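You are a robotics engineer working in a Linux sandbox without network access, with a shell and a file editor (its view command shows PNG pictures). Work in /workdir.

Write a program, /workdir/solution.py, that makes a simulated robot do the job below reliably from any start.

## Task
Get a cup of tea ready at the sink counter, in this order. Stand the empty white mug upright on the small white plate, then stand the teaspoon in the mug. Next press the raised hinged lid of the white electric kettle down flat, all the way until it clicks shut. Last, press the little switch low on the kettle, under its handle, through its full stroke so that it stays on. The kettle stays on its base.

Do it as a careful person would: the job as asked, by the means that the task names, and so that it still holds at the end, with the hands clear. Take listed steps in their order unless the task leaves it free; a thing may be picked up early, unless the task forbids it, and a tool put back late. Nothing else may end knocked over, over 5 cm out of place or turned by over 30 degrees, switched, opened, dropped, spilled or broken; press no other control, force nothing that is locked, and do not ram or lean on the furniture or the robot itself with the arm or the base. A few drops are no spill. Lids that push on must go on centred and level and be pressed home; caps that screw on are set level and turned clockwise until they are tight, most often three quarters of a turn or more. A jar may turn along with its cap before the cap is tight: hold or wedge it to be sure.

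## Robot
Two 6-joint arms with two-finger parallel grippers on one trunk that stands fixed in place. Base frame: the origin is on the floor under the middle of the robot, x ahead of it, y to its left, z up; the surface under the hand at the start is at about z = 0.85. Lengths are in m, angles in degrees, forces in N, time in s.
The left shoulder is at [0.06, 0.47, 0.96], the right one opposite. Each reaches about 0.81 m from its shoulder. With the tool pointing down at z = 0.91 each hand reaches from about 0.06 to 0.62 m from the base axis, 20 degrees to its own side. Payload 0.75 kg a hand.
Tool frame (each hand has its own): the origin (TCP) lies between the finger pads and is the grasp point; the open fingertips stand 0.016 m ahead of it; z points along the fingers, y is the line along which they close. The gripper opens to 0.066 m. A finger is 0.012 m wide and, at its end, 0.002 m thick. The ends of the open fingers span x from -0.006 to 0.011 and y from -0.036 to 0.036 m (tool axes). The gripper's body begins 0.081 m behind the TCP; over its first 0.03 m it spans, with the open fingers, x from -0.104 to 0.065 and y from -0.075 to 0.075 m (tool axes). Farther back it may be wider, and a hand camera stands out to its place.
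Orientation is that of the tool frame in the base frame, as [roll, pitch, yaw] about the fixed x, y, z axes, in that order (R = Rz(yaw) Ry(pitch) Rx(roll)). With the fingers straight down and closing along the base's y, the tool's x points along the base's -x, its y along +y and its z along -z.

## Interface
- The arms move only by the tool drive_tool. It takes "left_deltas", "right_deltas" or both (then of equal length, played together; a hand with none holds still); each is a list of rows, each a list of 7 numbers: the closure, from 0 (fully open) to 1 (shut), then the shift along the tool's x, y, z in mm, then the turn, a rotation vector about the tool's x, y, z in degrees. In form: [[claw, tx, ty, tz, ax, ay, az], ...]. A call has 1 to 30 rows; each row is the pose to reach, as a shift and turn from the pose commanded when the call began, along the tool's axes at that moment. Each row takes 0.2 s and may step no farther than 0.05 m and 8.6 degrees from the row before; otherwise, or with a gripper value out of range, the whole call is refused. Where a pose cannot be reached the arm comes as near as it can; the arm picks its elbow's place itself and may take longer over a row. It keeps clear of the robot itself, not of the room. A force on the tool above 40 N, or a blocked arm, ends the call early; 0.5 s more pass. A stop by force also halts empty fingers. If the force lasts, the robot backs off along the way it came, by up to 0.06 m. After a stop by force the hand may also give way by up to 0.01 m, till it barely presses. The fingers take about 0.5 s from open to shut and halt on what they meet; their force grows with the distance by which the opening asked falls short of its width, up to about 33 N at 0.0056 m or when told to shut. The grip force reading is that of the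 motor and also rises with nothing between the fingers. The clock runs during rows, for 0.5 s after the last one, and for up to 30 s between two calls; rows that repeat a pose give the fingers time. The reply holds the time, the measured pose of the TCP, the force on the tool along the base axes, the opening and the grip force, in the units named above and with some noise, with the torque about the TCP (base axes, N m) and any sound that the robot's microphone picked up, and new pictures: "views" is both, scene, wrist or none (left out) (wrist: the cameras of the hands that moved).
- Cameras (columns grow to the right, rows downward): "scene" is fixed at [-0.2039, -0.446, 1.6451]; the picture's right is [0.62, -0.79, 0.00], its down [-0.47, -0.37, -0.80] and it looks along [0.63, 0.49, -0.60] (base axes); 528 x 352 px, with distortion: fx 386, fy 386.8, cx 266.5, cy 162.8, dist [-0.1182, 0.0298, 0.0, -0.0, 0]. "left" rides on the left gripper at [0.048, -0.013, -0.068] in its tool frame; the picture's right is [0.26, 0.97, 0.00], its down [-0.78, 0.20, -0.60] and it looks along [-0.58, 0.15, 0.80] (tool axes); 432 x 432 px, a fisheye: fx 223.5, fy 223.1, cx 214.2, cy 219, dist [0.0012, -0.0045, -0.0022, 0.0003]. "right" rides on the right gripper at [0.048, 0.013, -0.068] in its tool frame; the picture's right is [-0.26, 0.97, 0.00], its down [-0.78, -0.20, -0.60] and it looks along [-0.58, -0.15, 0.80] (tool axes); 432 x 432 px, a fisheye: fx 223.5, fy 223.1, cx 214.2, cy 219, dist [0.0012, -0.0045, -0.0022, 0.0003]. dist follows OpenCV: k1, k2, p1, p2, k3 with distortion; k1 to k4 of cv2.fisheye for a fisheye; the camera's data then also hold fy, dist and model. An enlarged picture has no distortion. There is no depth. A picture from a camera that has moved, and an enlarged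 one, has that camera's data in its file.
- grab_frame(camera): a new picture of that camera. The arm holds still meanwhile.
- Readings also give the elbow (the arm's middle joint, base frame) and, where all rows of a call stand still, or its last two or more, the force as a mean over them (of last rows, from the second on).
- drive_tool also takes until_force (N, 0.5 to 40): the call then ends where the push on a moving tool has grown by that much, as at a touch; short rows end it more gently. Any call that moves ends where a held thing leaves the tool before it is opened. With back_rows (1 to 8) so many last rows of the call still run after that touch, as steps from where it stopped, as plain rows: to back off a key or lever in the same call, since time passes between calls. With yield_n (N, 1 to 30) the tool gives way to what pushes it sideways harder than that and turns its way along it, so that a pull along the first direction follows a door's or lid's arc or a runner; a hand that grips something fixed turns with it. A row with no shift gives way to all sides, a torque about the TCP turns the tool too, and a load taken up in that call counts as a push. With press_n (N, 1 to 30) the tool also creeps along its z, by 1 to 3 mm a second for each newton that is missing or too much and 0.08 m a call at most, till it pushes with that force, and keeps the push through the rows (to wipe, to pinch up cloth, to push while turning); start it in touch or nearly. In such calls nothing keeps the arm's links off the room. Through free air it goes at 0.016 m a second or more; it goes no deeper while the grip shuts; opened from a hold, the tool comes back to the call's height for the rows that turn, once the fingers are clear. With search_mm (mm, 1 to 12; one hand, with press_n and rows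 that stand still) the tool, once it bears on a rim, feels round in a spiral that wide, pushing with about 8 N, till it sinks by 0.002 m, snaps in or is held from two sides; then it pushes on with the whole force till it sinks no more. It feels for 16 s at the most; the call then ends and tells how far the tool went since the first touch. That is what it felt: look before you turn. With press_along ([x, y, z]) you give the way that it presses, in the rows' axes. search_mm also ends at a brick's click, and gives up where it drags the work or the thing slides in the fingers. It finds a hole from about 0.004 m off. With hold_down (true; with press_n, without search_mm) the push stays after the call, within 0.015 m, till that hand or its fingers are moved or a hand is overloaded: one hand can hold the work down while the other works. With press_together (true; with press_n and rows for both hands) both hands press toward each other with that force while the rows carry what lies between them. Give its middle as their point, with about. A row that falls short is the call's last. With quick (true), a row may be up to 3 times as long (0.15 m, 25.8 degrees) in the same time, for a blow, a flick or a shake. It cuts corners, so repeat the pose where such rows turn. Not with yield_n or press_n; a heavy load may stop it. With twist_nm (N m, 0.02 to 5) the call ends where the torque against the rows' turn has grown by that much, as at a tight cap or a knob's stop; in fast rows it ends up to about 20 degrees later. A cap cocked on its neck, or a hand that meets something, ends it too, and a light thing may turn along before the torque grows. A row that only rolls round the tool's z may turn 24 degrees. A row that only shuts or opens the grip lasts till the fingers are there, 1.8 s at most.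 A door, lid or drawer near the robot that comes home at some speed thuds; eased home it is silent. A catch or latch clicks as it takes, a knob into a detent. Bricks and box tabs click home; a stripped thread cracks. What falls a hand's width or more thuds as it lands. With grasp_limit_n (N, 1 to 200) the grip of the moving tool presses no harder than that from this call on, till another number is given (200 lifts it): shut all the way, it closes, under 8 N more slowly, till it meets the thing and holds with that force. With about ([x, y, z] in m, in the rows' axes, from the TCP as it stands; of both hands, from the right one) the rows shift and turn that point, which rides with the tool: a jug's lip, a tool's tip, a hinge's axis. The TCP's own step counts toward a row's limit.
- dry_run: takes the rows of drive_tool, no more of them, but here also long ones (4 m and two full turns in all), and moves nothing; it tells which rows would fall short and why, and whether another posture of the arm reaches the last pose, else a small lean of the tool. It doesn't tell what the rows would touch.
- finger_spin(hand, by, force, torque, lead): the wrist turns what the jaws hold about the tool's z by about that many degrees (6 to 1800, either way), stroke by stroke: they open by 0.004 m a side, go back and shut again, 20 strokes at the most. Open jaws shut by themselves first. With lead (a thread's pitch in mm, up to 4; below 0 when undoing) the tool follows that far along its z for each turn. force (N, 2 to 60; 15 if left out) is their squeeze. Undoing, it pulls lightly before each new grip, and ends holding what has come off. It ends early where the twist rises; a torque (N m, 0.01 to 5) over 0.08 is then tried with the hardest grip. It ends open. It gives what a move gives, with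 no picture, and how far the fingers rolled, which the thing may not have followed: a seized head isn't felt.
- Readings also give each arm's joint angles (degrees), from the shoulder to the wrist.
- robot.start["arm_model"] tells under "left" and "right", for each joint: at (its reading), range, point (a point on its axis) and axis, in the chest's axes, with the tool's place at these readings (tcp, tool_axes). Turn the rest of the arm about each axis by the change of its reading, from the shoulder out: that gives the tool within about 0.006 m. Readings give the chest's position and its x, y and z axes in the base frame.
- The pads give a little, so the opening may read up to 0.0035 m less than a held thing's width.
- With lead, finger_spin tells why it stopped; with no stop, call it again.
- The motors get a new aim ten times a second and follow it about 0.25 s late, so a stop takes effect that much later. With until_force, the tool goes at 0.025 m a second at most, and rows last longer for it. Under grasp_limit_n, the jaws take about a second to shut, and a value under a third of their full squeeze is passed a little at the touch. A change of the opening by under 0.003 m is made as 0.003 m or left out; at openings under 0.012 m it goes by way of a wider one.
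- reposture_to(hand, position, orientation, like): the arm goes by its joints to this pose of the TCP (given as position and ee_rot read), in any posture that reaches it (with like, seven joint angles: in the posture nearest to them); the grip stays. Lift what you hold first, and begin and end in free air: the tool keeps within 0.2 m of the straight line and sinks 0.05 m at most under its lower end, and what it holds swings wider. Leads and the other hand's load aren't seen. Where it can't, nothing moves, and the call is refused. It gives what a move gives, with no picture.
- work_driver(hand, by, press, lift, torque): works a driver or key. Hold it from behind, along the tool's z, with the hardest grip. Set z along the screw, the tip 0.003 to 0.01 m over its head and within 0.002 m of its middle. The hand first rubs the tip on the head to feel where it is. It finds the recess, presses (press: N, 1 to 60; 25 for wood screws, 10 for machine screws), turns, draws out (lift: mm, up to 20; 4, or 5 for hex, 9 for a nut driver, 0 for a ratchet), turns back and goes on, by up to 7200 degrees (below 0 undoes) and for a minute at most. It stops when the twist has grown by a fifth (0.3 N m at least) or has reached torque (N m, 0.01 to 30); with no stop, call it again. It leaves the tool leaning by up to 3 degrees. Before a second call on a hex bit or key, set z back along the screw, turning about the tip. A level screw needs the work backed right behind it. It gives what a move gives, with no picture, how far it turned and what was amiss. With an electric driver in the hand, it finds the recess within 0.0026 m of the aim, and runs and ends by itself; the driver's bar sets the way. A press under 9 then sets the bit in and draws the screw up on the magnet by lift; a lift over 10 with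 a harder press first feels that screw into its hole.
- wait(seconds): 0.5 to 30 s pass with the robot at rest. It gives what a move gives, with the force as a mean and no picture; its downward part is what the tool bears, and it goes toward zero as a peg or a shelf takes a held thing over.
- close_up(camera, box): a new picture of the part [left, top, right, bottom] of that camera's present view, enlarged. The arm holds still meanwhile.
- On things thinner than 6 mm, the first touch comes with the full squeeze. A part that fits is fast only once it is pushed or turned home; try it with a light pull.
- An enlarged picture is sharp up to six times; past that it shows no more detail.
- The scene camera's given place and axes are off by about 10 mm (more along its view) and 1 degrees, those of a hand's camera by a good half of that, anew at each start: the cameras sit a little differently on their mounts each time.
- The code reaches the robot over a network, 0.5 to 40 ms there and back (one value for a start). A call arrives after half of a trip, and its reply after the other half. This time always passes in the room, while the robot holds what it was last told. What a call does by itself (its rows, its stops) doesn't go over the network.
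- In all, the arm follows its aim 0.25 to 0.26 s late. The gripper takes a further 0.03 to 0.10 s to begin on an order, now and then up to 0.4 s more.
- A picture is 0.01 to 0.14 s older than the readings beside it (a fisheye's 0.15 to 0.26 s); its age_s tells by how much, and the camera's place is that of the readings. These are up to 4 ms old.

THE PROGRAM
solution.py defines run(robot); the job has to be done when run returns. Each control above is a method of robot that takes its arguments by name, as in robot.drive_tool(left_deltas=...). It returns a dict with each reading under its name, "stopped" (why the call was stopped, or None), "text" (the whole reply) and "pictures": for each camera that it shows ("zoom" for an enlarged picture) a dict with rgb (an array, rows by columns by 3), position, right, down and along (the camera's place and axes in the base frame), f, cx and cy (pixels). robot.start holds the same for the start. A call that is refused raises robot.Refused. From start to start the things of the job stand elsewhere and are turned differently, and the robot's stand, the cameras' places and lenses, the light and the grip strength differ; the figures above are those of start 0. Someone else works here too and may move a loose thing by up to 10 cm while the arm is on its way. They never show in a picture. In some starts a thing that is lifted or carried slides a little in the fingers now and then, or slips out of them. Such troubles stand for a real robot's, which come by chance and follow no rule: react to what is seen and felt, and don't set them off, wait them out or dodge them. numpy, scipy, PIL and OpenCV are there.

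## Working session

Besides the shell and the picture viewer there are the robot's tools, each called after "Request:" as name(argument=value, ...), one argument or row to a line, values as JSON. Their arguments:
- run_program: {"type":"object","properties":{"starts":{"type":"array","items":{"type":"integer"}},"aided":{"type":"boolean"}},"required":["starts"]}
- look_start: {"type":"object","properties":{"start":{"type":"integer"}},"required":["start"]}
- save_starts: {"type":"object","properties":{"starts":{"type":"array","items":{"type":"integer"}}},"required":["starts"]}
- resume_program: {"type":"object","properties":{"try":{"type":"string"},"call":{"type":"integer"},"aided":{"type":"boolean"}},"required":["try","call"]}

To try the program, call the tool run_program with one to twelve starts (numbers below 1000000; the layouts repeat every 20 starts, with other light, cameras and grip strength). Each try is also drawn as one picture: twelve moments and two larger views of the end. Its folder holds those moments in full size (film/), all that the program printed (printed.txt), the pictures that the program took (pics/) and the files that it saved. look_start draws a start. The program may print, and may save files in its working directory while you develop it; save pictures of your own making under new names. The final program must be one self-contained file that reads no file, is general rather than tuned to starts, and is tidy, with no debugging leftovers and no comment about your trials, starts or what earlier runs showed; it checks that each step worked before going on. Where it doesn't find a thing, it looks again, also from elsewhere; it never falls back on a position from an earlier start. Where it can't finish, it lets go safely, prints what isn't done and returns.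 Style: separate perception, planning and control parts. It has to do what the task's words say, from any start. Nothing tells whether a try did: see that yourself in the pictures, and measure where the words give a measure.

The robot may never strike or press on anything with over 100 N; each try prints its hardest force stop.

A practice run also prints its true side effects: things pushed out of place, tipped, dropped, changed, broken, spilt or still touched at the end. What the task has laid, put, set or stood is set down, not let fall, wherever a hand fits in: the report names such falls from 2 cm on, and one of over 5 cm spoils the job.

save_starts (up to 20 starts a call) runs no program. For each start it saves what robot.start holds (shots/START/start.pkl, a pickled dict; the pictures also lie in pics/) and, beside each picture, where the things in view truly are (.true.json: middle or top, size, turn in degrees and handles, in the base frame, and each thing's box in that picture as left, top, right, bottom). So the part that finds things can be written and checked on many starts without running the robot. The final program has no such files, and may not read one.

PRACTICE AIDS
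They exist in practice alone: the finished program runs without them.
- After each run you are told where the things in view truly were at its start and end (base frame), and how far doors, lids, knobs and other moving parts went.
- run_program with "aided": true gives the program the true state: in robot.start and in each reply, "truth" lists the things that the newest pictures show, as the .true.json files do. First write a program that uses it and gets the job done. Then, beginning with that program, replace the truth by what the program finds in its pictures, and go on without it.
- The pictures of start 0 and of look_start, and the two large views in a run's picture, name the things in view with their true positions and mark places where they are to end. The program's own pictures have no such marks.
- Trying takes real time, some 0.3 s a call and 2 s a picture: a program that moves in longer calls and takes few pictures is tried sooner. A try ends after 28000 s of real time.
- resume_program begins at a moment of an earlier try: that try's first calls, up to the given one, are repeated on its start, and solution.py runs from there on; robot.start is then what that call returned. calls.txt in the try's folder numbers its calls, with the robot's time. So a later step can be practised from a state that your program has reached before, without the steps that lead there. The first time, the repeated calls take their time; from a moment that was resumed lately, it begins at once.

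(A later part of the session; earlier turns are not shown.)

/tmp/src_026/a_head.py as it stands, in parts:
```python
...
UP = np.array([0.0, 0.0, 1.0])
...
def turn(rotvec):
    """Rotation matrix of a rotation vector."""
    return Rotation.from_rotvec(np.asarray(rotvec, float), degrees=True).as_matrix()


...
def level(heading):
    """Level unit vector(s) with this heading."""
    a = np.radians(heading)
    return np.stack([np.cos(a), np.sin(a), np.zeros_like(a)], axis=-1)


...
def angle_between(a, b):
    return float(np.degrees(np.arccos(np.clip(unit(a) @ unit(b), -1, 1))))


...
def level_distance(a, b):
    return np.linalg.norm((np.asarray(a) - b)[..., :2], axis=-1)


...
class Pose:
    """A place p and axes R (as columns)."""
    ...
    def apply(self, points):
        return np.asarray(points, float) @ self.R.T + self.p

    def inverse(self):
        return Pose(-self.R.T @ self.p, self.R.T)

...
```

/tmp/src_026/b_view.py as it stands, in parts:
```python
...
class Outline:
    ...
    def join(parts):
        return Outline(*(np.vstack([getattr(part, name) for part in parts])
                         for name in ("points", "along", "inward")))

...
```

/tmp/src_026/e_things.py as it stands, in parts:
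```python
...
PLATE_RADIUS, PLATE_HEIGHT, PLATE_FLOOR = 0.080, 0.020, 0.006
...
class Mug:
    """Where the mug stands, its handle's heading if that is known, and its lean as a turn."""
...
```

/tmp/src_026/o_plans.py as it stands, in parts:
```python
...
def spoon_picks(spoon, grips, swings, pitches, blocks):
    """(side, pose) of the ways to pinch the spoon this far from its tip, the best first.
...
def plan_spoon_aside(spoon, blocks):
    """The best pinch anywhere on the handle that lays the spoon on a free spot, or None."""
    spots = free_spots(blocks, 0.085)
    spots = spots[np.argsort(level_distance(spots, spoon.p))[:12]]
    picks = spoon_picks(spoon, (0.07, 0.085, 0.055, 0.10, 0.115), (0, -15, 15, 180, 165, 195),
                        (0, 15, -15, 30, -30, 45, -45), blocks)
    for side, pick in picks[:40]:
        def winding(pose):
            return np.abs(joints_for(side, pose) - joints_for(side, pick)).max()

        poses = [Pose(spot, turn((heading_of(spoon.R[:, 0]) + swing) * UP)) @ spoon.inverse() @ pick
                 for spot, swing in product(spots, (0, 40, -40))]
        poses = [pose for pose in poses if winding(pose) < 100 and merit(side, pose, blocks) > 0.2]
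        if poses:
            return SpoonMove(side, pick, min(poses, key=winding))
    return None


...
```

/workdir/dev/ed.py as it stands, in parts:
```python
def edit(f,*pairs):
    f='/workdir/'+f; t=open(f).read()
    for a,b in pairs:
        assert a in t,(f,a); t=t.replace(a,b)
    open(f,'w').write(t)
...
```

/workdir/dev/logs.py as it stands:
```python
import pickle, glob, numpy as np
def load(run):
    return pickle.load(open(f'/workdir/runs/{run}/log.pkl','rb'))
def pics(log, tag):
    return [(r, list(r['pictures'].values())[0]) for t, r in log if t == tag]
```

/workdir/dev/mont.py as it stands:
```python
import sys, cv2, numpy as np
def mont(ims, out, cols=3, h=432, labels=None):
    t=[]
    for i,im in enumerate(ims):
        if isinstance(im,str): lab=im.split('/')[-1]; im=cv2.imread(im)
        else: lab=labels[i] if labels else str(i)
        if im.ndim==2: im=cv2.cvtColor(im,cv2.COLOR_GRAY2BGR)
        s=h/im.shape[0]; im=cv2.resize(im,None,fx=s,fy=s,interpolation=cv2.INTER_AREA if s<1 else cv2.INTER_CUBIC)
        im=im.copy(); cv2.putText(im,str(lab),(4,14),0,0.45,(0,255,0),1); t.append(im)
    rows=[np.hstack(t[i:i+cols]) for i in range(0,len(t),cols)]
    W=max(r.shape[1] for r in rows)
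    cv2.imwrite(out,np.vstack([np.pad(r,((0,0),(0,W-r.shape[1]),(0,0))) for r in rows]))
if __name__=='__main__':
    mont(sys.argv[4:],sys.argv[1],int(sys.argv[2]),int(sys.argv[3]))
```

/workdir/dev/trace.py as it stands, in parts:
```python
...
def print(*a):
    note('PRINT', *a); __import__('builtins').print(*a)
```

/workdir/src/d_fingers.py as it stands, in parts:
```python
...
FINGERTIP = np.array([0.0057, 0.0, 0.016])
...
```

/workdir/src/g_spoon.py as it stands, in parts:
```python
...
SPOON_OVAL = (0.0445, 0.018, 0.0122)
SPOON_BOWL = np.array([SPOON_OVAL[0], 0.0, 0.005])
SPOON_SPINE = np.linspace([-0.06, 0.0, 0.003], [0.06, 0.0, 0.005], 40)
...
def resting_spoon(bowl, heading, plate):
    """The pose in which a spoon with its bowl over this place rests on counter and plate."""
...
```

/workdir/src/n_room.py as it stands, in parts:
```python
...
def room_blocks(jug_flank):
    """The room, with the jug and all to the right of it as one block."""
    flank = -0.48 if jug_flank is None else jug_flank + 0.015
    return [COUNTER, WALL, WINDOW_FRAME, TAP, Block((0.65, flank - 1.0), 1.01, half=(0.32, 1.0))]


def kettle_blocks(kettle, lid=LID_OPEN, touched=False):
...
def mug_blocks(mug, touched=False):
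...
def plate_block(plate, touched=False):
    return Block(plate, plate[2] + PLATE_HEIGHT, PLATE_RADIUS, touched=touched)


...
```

Request:
run_program(
  starts=[104],
  aided=true,
)

```text
start 104: the program ran to its end; ended at 350 s after 216 calls; force stops 0; side effects: none; picture: runs/027_start104/film.png
truly, at the start (base frame, m): white mug middle [0.371, 0.198, 0.889], turned -38.0 degrees; small enamel plate middle [0.353, -0.049, 0.86], turned -47.0 degrees; teaspoon middle [0.468, -0.306, 0.853], turned -71.0 degrees; grounds mug top [0.356, 0.209, 0.856], turned -38.0 degrees; kettle lid middle [0.593, -0.125, 1.119], turned to 82.0 degrees (shut 0.0, open 82.0); kettle switch middle [0.602, -0.177, 0.889], turned to 0.0 degrees (shut 0.0, open 14.0); water jug middle [0.416, -0.6, 0.925], turned 0.0 degrees; sponge middle [0.281, -0.379, 0.87]; sink tap middle [0.603, 0.46, 1.053], turned to 0.0 degrees (shut 0.0, open 120.0); immersion heater middle [0.448, -0.48, 0.867], turned 180.0 degrees; coffee bean jar lid middle [0.26, -0.76, 0.964], turned -90.0 degrees; coffee bean jar middle [0.26, -0.76, 0.909], turned -90.0 degrees; sink blind winder middle [0.652, -0.426, 1.344], turned to 0.0 degrees (shut 0.0, open 1440.0); immersion heater plug middle [0.688, -0.55, 1.0], turned -90.0 degrees; kettle base plug middle [0.688, -0.36, 1.0], turned -90.0 degrees; immersion heater switch middle [0.67, -0.66, 0.993], turned to -0.0 degrees (shut 0.0, open 55.0)
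truly, at the end (base frame, m): white mug middle [0.366, -0.066, 0.894], turned -58.0 degrees; small enamel plate middle [0.354, -0.049, 0.86], turned -46.0 degrees; teaspoon middle [0.324, -0.095, 0.87], turned -67.0 degrees; grounds mug top [0.356, -0.05, 0.862], turned -58.0 degrees; kettle lid middle [0.593, -0.125, 1.119], turned to 82.0 degrees (shut 0.0, open 82.0); kettle switch middle [0.602, -0.177, 0.889], turned to 0.0 degrees (shut 0.0, open 14.0); water jug middle [0.416, -0.6, 0.925], turned 0.0 degrees; sponge middle [0.281, -0.379, 0.87]; sink tap middle [0.603, 0.46, 1.053], turned to 0.0 degrees (shut 0.0, open 120.0); immersion heater middle [0.448, -0.48, 0.867], turned 180.0 degrees; coffee bean jar lid middle [0.26, -0.76, 0.964], turned -90.0 degrees; sink blind winder middle [0.652, -0.426, 1.344], turned to 0.0 degrees (shut 0.0, open 1440.0); coffee bean jar middle [0.26, -0.76, 0.909], turned -90.0 degrees; immersion heater plug middle [0.688, -0.55, 1.0], turned -90.0 degrees; kettle base plug middle [0.688, -0.36, 1.0], turned -90.0 degrees; immersion heater switch middle [0.67, -0.66, 0.993], turned to -0.0 degrees (shut 0.0, open 55.0)
truly, parts that move: kettle lid turns from 0 (shut) to 82 (open) degrees: 82 at the start, 82 to 82 on the way, 82 at the end; kettle switch turns from 0 (shut) to 14 (open) degrees: 0 at the start, 0 to 0 on the way, 0 at the end; sink tap turns from 0 (shut) to 120 (open) degrees: 0 at the start, 0 to 0 on the way, 0 at the end; sink blind winder turns from 0 (shut) to 1440 (open) degrees: 0 at the start, 0 to 0 on the way, 0 at the end; immersion heater switch turns from 0 (shut) to 55 (open) degrees: -0 at the start, -0 to -0 on the way, -0 at the end
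Beginning this step again, because the spoon is not where it was.
Beginning this step again, because the right arm met something, or lost what it held.
Beginning this step again, because dev drop.
Beginning this step again, because the spoon is out of reach.
Beginning this step again, because the spoon is out of reach.
Beginning this step again, because the spoon is out of reach.
ended: the spoon did not come to stand in the mug
```

```bash
cd /workdir && ls runs | tail -3 && grep -n -v "sight\|  rim\|held" runs/027_start104/notes.txt | tail -70 | cut -c1-200
```

```text
026_start116
026_start118
027_start104
78:[117]     match 3.08 [0, 0, 0, 0, 0, -1]
79:[117] refind_spoon P[412.1, -376.9, 850.0]h-84z[0.0, 0.0, 1.0]
81:[130] press 5.1 3.2/7 0.6/5 0.4/14 0.4/16
84:[132] > let_go
87:[141] find_mug Mug[354.3, -48.8, 856.0] 300.0 
88:[141] TRUTH teaspoon [0.412, -0.374, 0.853] -83.0 0 [0.85, 0.857]
89:[141] TRUTH small enamel plate [0.354, -0.049, 0.86] -46.0 1 [0.849, 0.871]
90:[141] > stand_mug_on_plate
91:[141] plan_look_from (right, P[330.7, -65.4, 1025.4]h35z[0.21, 0.15, -0.97])
94:[150] find_mug Mug[353.7, -49.1, 856.0] 300.0 
95:[150] rim_is_crossed False
96:[150]     match 3.30 [1, -1, 0, 0, 0, 2]
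97:[150] find_spoon P[411.3, -372.6, 850.0]h-82z[0.0, -0.0, 1.0]
98:[150] pick right at 103 skew 0 pitch 0 [21.0, 13.0, 112.0, -0.0, 55.0, 103.0] aside None
100:[157]     match 2.99 [-1, -1, 0, 0, 0, -2]
101:[157] refind_spoon P[410.2, -374.0, 850.0]h-84z[0.0, 0.0, 1.0]
103:[160]     match 3.18 [0, 0, 0, 0, 0, 0]
104:[160] refind_spoon P[410.2, -374.0, 850.0]h-84z[0.0, 0.0, 1.0]
106:[169] press 3.9 1.3/7 0.5/14 0.5/19
109:[177] find_mug Mug[354.2, -48.9, 856.0] None 
110:[179] PRINT Beginning this step again, because dev drop.
111:[179] > let_go
114:[188] find_mug Mug[354.3, -49.0, 856.0] 300.0 
115:[188] TRUTH teaspoon [0.324, -0.095, 0.87] -67.0 8 [0.86, 0.88]
116:[188] TRUTH small enamel plate [0.354, -0.049, 0.86] -46.0 1 [0.849, 0.871]
117:[188] > stand_mug_on_plate
118:[188] plan_look_from (right, P[330.8, -65.5, 1025.4]h35z[0.21, 0.15, -0.97])
121:[197] find_mug Mug[353.8, -49.3, 856.0] 300.0 
122:[197] rim_is_crossed False
123:[197]     match 1.83 [0, 0, 0, 0, 0, 2]
124:[197]     match 1.61 [0, 0, 0, 0, 0, 0]
125:[197]     match 1.51 [0, 0, 0, 0, 0, 0]
126:[197]     match 1.65 [0, 0, 0, 0, 0, 0]
127:[197]     match 2.21 [-13, 6, -31, -56, -24, 2]
128:[197]     match 1.28 [-2, -1, 0, 0, 0, 2]
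129:[197]     match 1.56 [0, 0, 0, 0, 0, 0]
130:[197]     match 1.72 [-10, 7, -26, -49, -20, 3]
131:[197]     match 1.44 [-2, 1, 0, 0, 0, 1]
132:[197]     match 1.48 [1, -1, 0, 0, 0, -2]
133:[197]     match 1.35 [0, 0, 0, 0, 0, 0]
134:[197]     match 1.29 [0, 0, 0, 0, 0, 0]
135:[197]     match 1.53 [0, 0, 0, 0, 0, -2]
136:[197] find_spoon P[322.5, -91.2, 866.1]h-66z[-0.04, 0.08, 1.0]
137:[197] PRINT Beginning this step again, because the spoon is out of reach.
138:[197] > let_go
141:[207] find_mug Mug[354.3, -48.9, 856.0] 300.0 
142:[207] TRUTH teaspoon [0.324, -0.095, 0.87] -67.0 8 [0.86, 0.88]
143:[207] TRUTH small enamel plate [0.354, -0.049, 0.86] -46.0 1 [0.849, 0.871]
144:[207] > stand_mug_on_plate
145:[207]     match 2.21 [0, 0, 0, 0, 0, 0]
146:[207] refind_spoon P[322.5, -91.2, 866.1]h-66z[-0.04, 0.08, 1.0]
147:[207] PRINT Beginning this step again, because the spoon is out of reach.
148:[207] > let_go
151:[210] find_mug Mug[354.3, -49.0, 856.0] 300.0 
152:[210] TRUTH teaspoon [0.324, -0.095, 0.87] -67.0 8 [0.86, 0.88]
153:[210] TRUTH small enamel plate [0.354, -0.049, 0.86] -46.0 1 [0.849, 0.871]
154:[210] > stand_mug_on_plate
155:[210]     match 2.20 [0, 0, 0, 0, 0, 0]
156:[210] refind_spoon P[322.5, -91.2, 866.1]h-66z[-0.04, 0.08, 1.0]
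157:[210] PRINT Beginning this step again, because the spoon is out of reach.
158:[210] > let_go
161:[213] find_mug Mug[354.3, -48.9, 856.0] 300.0 
162:[213] TRUTH teaspoon [0.324, -0.095, 0.87] -67.0 8 [0.86, 0.88]
163:[213] TRUTH small enamel plate [0.354, -0.049, 0.86] -46.0 1 [0.849, 0.871]
164:[213] > stand_mug_on_plate
165:[213]     match 2.19 [0, 0, 0, 0, 0, 0]
166:[213] refind_spoon P[322.5, -91.2, 866.1]h-66z[-0.04, 0.08, 1.0]
167:[213] PRINT ended: the spoon did not come to stand in the mug
168:[213] > withdraw
169:[213] > let_go
```

View /workdir/runs/027_start104/film.png

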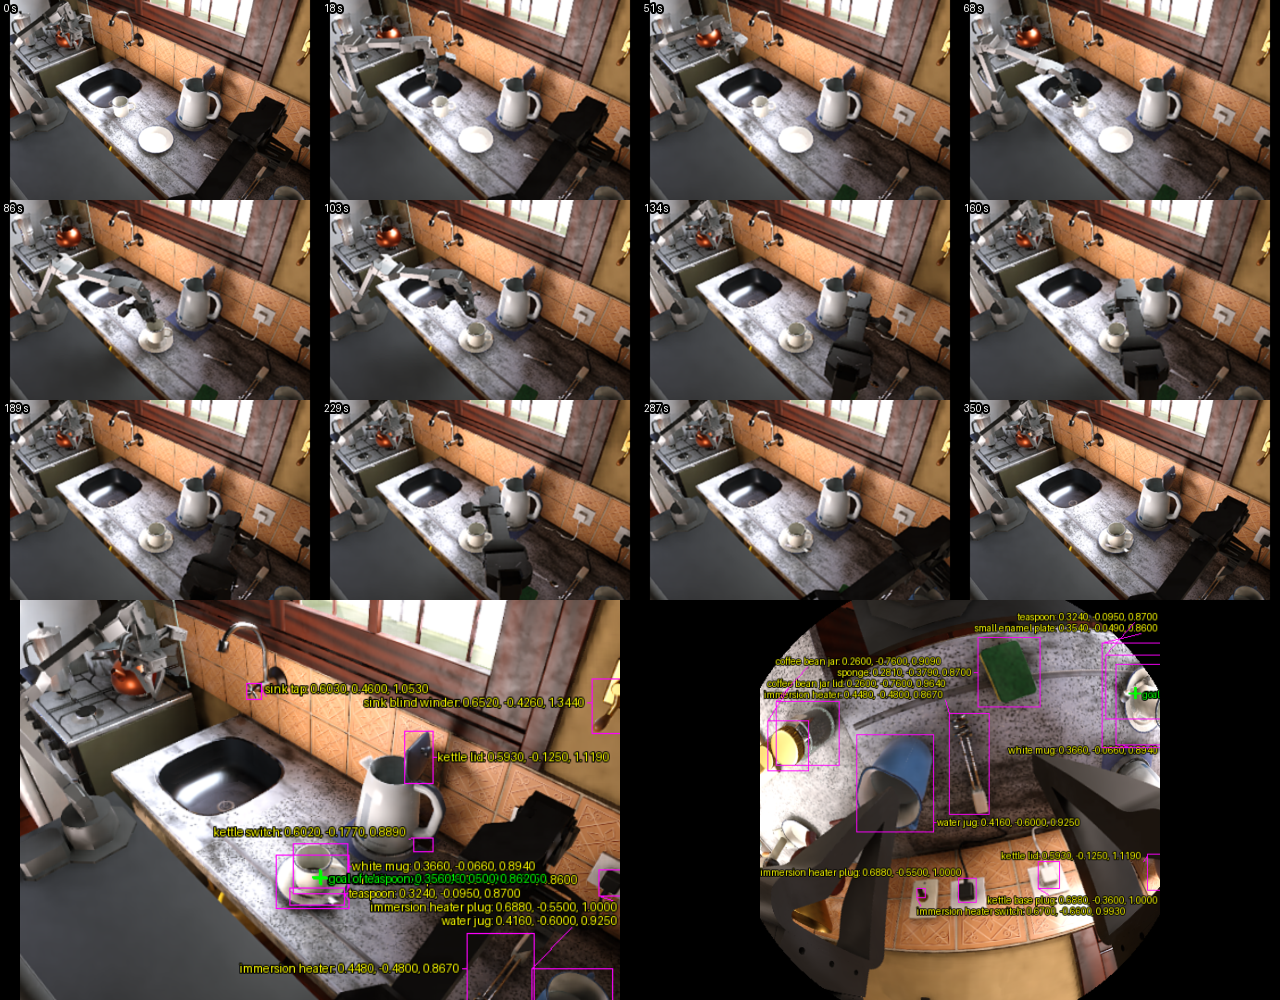

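```bash
cd /workdir && sed -n 1,40p dev/lib.py && cat > dev/t90.py <<'EOF'
import sys,time; sys.path.insert(0,'/workdir/dev')
import glob
src=''.join(open(f).read() for f in sorted(glob.glob('/workdir/src/*.py')))
exec(src)
rng=np.random.default_rng(0)
kettle=Pose(np.array([0.582,-0.075,0.85]),turn(-79*UP))
def case():
    while True:
        plate=np.array([0.355,rng.uniform(-0.18,0.035),0.85]); mug=Mug(plate+PLATE_FLOOR*UP,rng.uniform(0,360))
        mid=plate+rng.uniform(0.045,0.11)*level(rng.uniform(150,330)); h=rng.uniform(0,360)
        s=resting_spoon(mid+SPOON_OVAL[0]*level(h),h,plate)
        sp=s.apply(SPOON_SPINE)
        if level_distance(sp,mug.foot).min()>0.044 and level_distance(s.apply(SPOON_BOWL),mug.foot)>0.051: return plate,mug,s
cases=[(np.array([0.354,-0.049,0.85]),Mug(np.array([0.354,-0.049,0.856]),300.),resting_spoon(np.array([.3225,-.0912,.85])+SPOON_OVAL[0]*level(-66),-66,np.array([0.354,-0.049,0.85])))]+[case() for _ in range(40)]
n=0
for plate,mug,s in cases:
    base=room_blocks(-0.53)+kettle_blocks(kettle)+mug_blocks(mug)
    t=time.time()
    m=plan_spoon_aside(s,base+[plate_block(plate)]) or plan_spoon_aside(s,base+[plate_block(plate,True)])
    n+=m is not None
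    print(np.round(1000*level_distance(s.apply([[-.06,0,0],[0,0,0],[.025,0,0],[.045,0,0]]),mug.foot)), m and (m.side, round(62.5-1000*s.inverse().apply(m.pick.apply(FINGERTIP))[0]), round(angle_between(m.pick.R[:,2],-UP))), '%.1fs'%(time.time()-t))
print(n,len(cases))
EOF
python dev/t90.py
```

```text
import glob, sys, json, pickle, time
sys.path.insert(0,'/workdir/dev')
for f in sorted(glob.glob('/workdir/src/*.py')):
    exec(compile(open(f).read(), f, 'exec'))
from logs import *
from mont import mont
np.set_printoptions(precision=3, suppress=True, linewidth=170)
def read_pose(r,h): return Pose(np.array(r[h+'_position']), Rotation.from_euler('xyz', r[h+'_ee_rot'], degrees=True).as_matrix())
def bgr(a): return np.clip(a,0,255).astype(np.uint8)[...,::-1].copy()
def truth(start): return {t['name']:t for t in start['truth']}
def draw(im, uv, col=(0,255,0), s=1, r=0):
    for u in np.reshape(uv,(-1,2)):
        if np.isfinite(u).all() and np.abs(u).max()<1e4: cv2.circle(im,(int(round((u[0]+.5)*s-.5)),int(round((u[1]+.5)*s-.5))),r,col,-1)
    return im
def big(view, s=2): return cv2.resize(bgr(view.rgb),None,fx=s,fy=s,interpolation=cv2.INTER_CUBIC)
def levelled(run):
    import os
    s,log=load(run); f=f'/workdir/runs/{run}/lev.pkl'
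    tiles=[View.of(p) for r,p in pics(log,'tile')]; given=tiles[0].pose
    hv=[(tag,list(r['pictures'])[0],View.of(list(r['pictures'].values())[0])) for tag,r in log if tag in('fing','kv','mv')]
    if os.path.exists(f): p,R,H=pickle.load(open(f,'rb')); pose=Pose(p,R); H=[Pose(*x) for x in H]
    else:
        use=[View.of(s['pictures']['right']),hv[0][2],hv[7][2]]; pose=given
        for it in range(2):
            M=CounterMap([t.at(pose) for t in tiles]); pose=level_scene(pose,given,[M.locate(v) for v in use],[v.pose for v in use])
        M=CounterMap([t.at(pose) for t in tiles]); H=[M.locate(v).view.pose for _,_,v in hv]
        pickle.dump((pose.p,pose.R,[(x.p,x.R) for x in H]),open(f,'wb'))
    return s,log,pose,[t.at(pose) for t in tiles],[(a,b,v.at(x)) for (a,b,v),x in zip(hv,H)]
RUNS3=('003_start0','003_start6','003_start11','003_start13')
def rec(run):
    return pickle.load(open(f'/workdir/runs/{run}/rec.pkl','rb'))
def rec_views(run):
    """(call number, camera, View placed as the program had it, opening)"""
    s,log,keeps=rec(run); scene=None; out=[]
    sc=[k for k in keeps if k[0]=='scene']
    scene=Pose(*sc[-1][2][0]) if sc else None
    mounts={k[2][0]:Pose(*k[2][1]) for k in keeps if k[0]=='mount'}
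    hv={k[1]:k[2] for k in keeps if k[0]=='view'}
    for i,(name,kw,r) in enumerate(log,1):
        for cam,p in (r.get('pictures') or {}).items():
[57. 53. 68. 84.] None 0.4s
[109.  92.  96. 104.] ('right', 115, 15) 0.3s
[131. 101.  97.  98.] ('left', 115, 0) 0.2s
[ 63.  80.  96. 111.] ('right', 100, 50) 0.2s
[ 63.  89. 107. 123.] ('right', 55, 47) 0.2s
[ 73. 109. 129. 145.] ('right', 55, 12) 0.2s
[81. 54. 59. 70.] None 0.3s
[161. 103.  79.  60.] ('right', 85, 11) 0.2s
[ 83.  84.  95. 106.] ('right', 115, 14) 0.3s
[133.  86.  71.  63.] ('left', 115, 14) 0.2s
[ 68. 102. 122. 138.] ('left', 55, 14) 0.2s
[165. 106.  82.  62.] ('right', 70, 11) 0.2s
[165. 110.  88.  72.] ('right', 55, 11) 0.2s
[132.  79.  62.  52.] ('right', 115, 7) 0.3s
[123. 106. 108. 113.] ('right', 115, 0) 0.2s
[ 54. 108. 132. 151.] ('right', 70, 15) 0.2s
[147.  97.  80.  70.] ('right', 100, 11) 0.2s
[135. 106. 101. 102.] ('left', 115, 0) 0.2s
[132.  92.  82.  79.] ('left', 115, 11) 0.2s
[73. 49. 58. 71.] ('right', 115, 14) 0.3s
[164. 108.  86.  69.] ('right', 70, 11) 0.2s
[67. 60. 73. 87.] ('right', 115, 32) 0.5s
[150.  98.  78.  65.] ('right', 85, 11) 0.2s
[ 58. 100. 122. 140.] ('left', 55, 15) 0.3s
[100.  98. 108. 119.] ('right', 55, 15) 0.5s
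[70. 53. 64. 78.] ('right', 115, 17) 0.3s
[ 56.  77.  96. 112.] ('right', 55, 23) 0.4s
[144. 101.  89.  84.] ('right', 115, 0) 0.2s
[ 80. 107. 125. 141.] ('right', 55, 41) 0.2s
[ 73. 104. 123. 139.] ('right', 55, 13) 0.2s
[131.  95.  88.  87.] None 0.2s
[90. 49. 46. 53.] ('right', 115, 10) 0.3s
[ 47.  76.  96. 114.] ('right', 55, 20) 0.4s
[107.  78.  77.  82.] ('right', 115, 1) 0.2s
[136.  98.  89.  86.] ('right', 115, 0) 0.2s
[ 81.  97. 113. 127.] ('right', 55, 12) 0.2s
[154. 104.  87.  77.] ('left', 100, 11) 0.3s
[146. 110. 101.  99.] ('right', 100, 0) 0.2s
[ 85.  97. 111. 125.] ('right', 55, 30) 0.3s
[106. 104. 113. 124.] ('right', 55, 30) 0.2s
[145.  95.  77.  67.] ('right', 100, 12) 0.2s
38 41
```

```bash
cd /workdir && cat > /tmp/e2.py <<'EOF'
import sys; sys.path.insert(0,'/workdir/dev')
from ed import *
edit('src/o_plans.py',
('''    picks = spoon_picks(spoon, (0.07, 0.085, 0.055, 0.10, 0.115), (0, -15, 15, 180, 165, 195),
                        (0, 15, -15, 30, -30, 45, -45), blocks)
''','''    picks = spoon_picks(spoon, (0.07, 0.085, 0.055, 0.10, 0.115, 0.04),
                        (0, -15, 15, 180, 165, 195), (0, 15, -15, 30, -30, 45, -45), blocks)
'''))
EOF
python /tmp/e2.py; python dev/t90.py | grep -n "None\| 40,\|^[0-9]"
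```

```text
1:[57. 53. 68. 84.] None 0.6s
4:[ 63.  80.  96. 111.] ('right', 40, 35) 0.3s
5:[ 63.  89. 107. 123.] ('right', 40, 17) 0.2s
6:[ 73. 109. 129. 145.] ('right', 40, 12) 0.2s
7:[81. 54. 59. 70.] None 0.4s
11:[ 68. 102. 122. 138.] ('left', 40, 14) 0.3s
22:[67. 60. 73. 87.] ('right', 40, 13) 0.5s
24:[ 58. 100. 122. 140.] ('left', 40, 15) 0.3s
25:[100.  98. 108. 119.] ('right', 40, 15) 0.3s
27:[ 56.  77.  96. 112.] ('right', 40, 7) 0.2s
29:[ 80. 107. 125. 141.] ('right', 40, 26) 0.2s
30:[ 73. 104. 123. 139.] ('right', 40, 13) 0.2s
31:[131.  95.  88.  87.] None 0.3s
33:[ 47.  76.  96. 114.] ('right', 40, 6) 0.2s
36:[ 81.  97. 113. 127.] ('right', 40, 12) 0.2s
39:[ 85.  97. 111. 125.] ('right', 40, 0) 0.3s
40:[106. 104. 113. 124.] ('right', 40, 15) 0.3s
42:38 41
```

```bash
cd /workdir && cat > /tmp/e3.py <<'EOF'
import sys; sys.path.insert(0,'/workdir/dev')
from ed import *
edit('src/o_plans.py',
('''    picks = spoon_picks(spoon, (0.07, 0.085, 0.055, 0.10, 0.115, 0.04),
                        (0, -15, 15, 180, 165, 195), (0, 15, -15, 30, -30, 45, -45), blocks)
''','''    picks = spoon_picks(spoon, (0.07, 0.085, 0.055, 0.10, 0.115), (0, -15, 15, 180, 165, 195),
                        (0, 15, -15, 30, -30, 45, -45), blocks)
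'''))
EOF
python /tmp/e3.py; python dev/lint.py; bash dev/mk.sh; df -h /workdir | tail -1; du -sh runs
```

```text
unused []
undefined []
long [] 2394 lines
/dev/vda        252G  6.8G   75G   9% /
4.6G	runs
```

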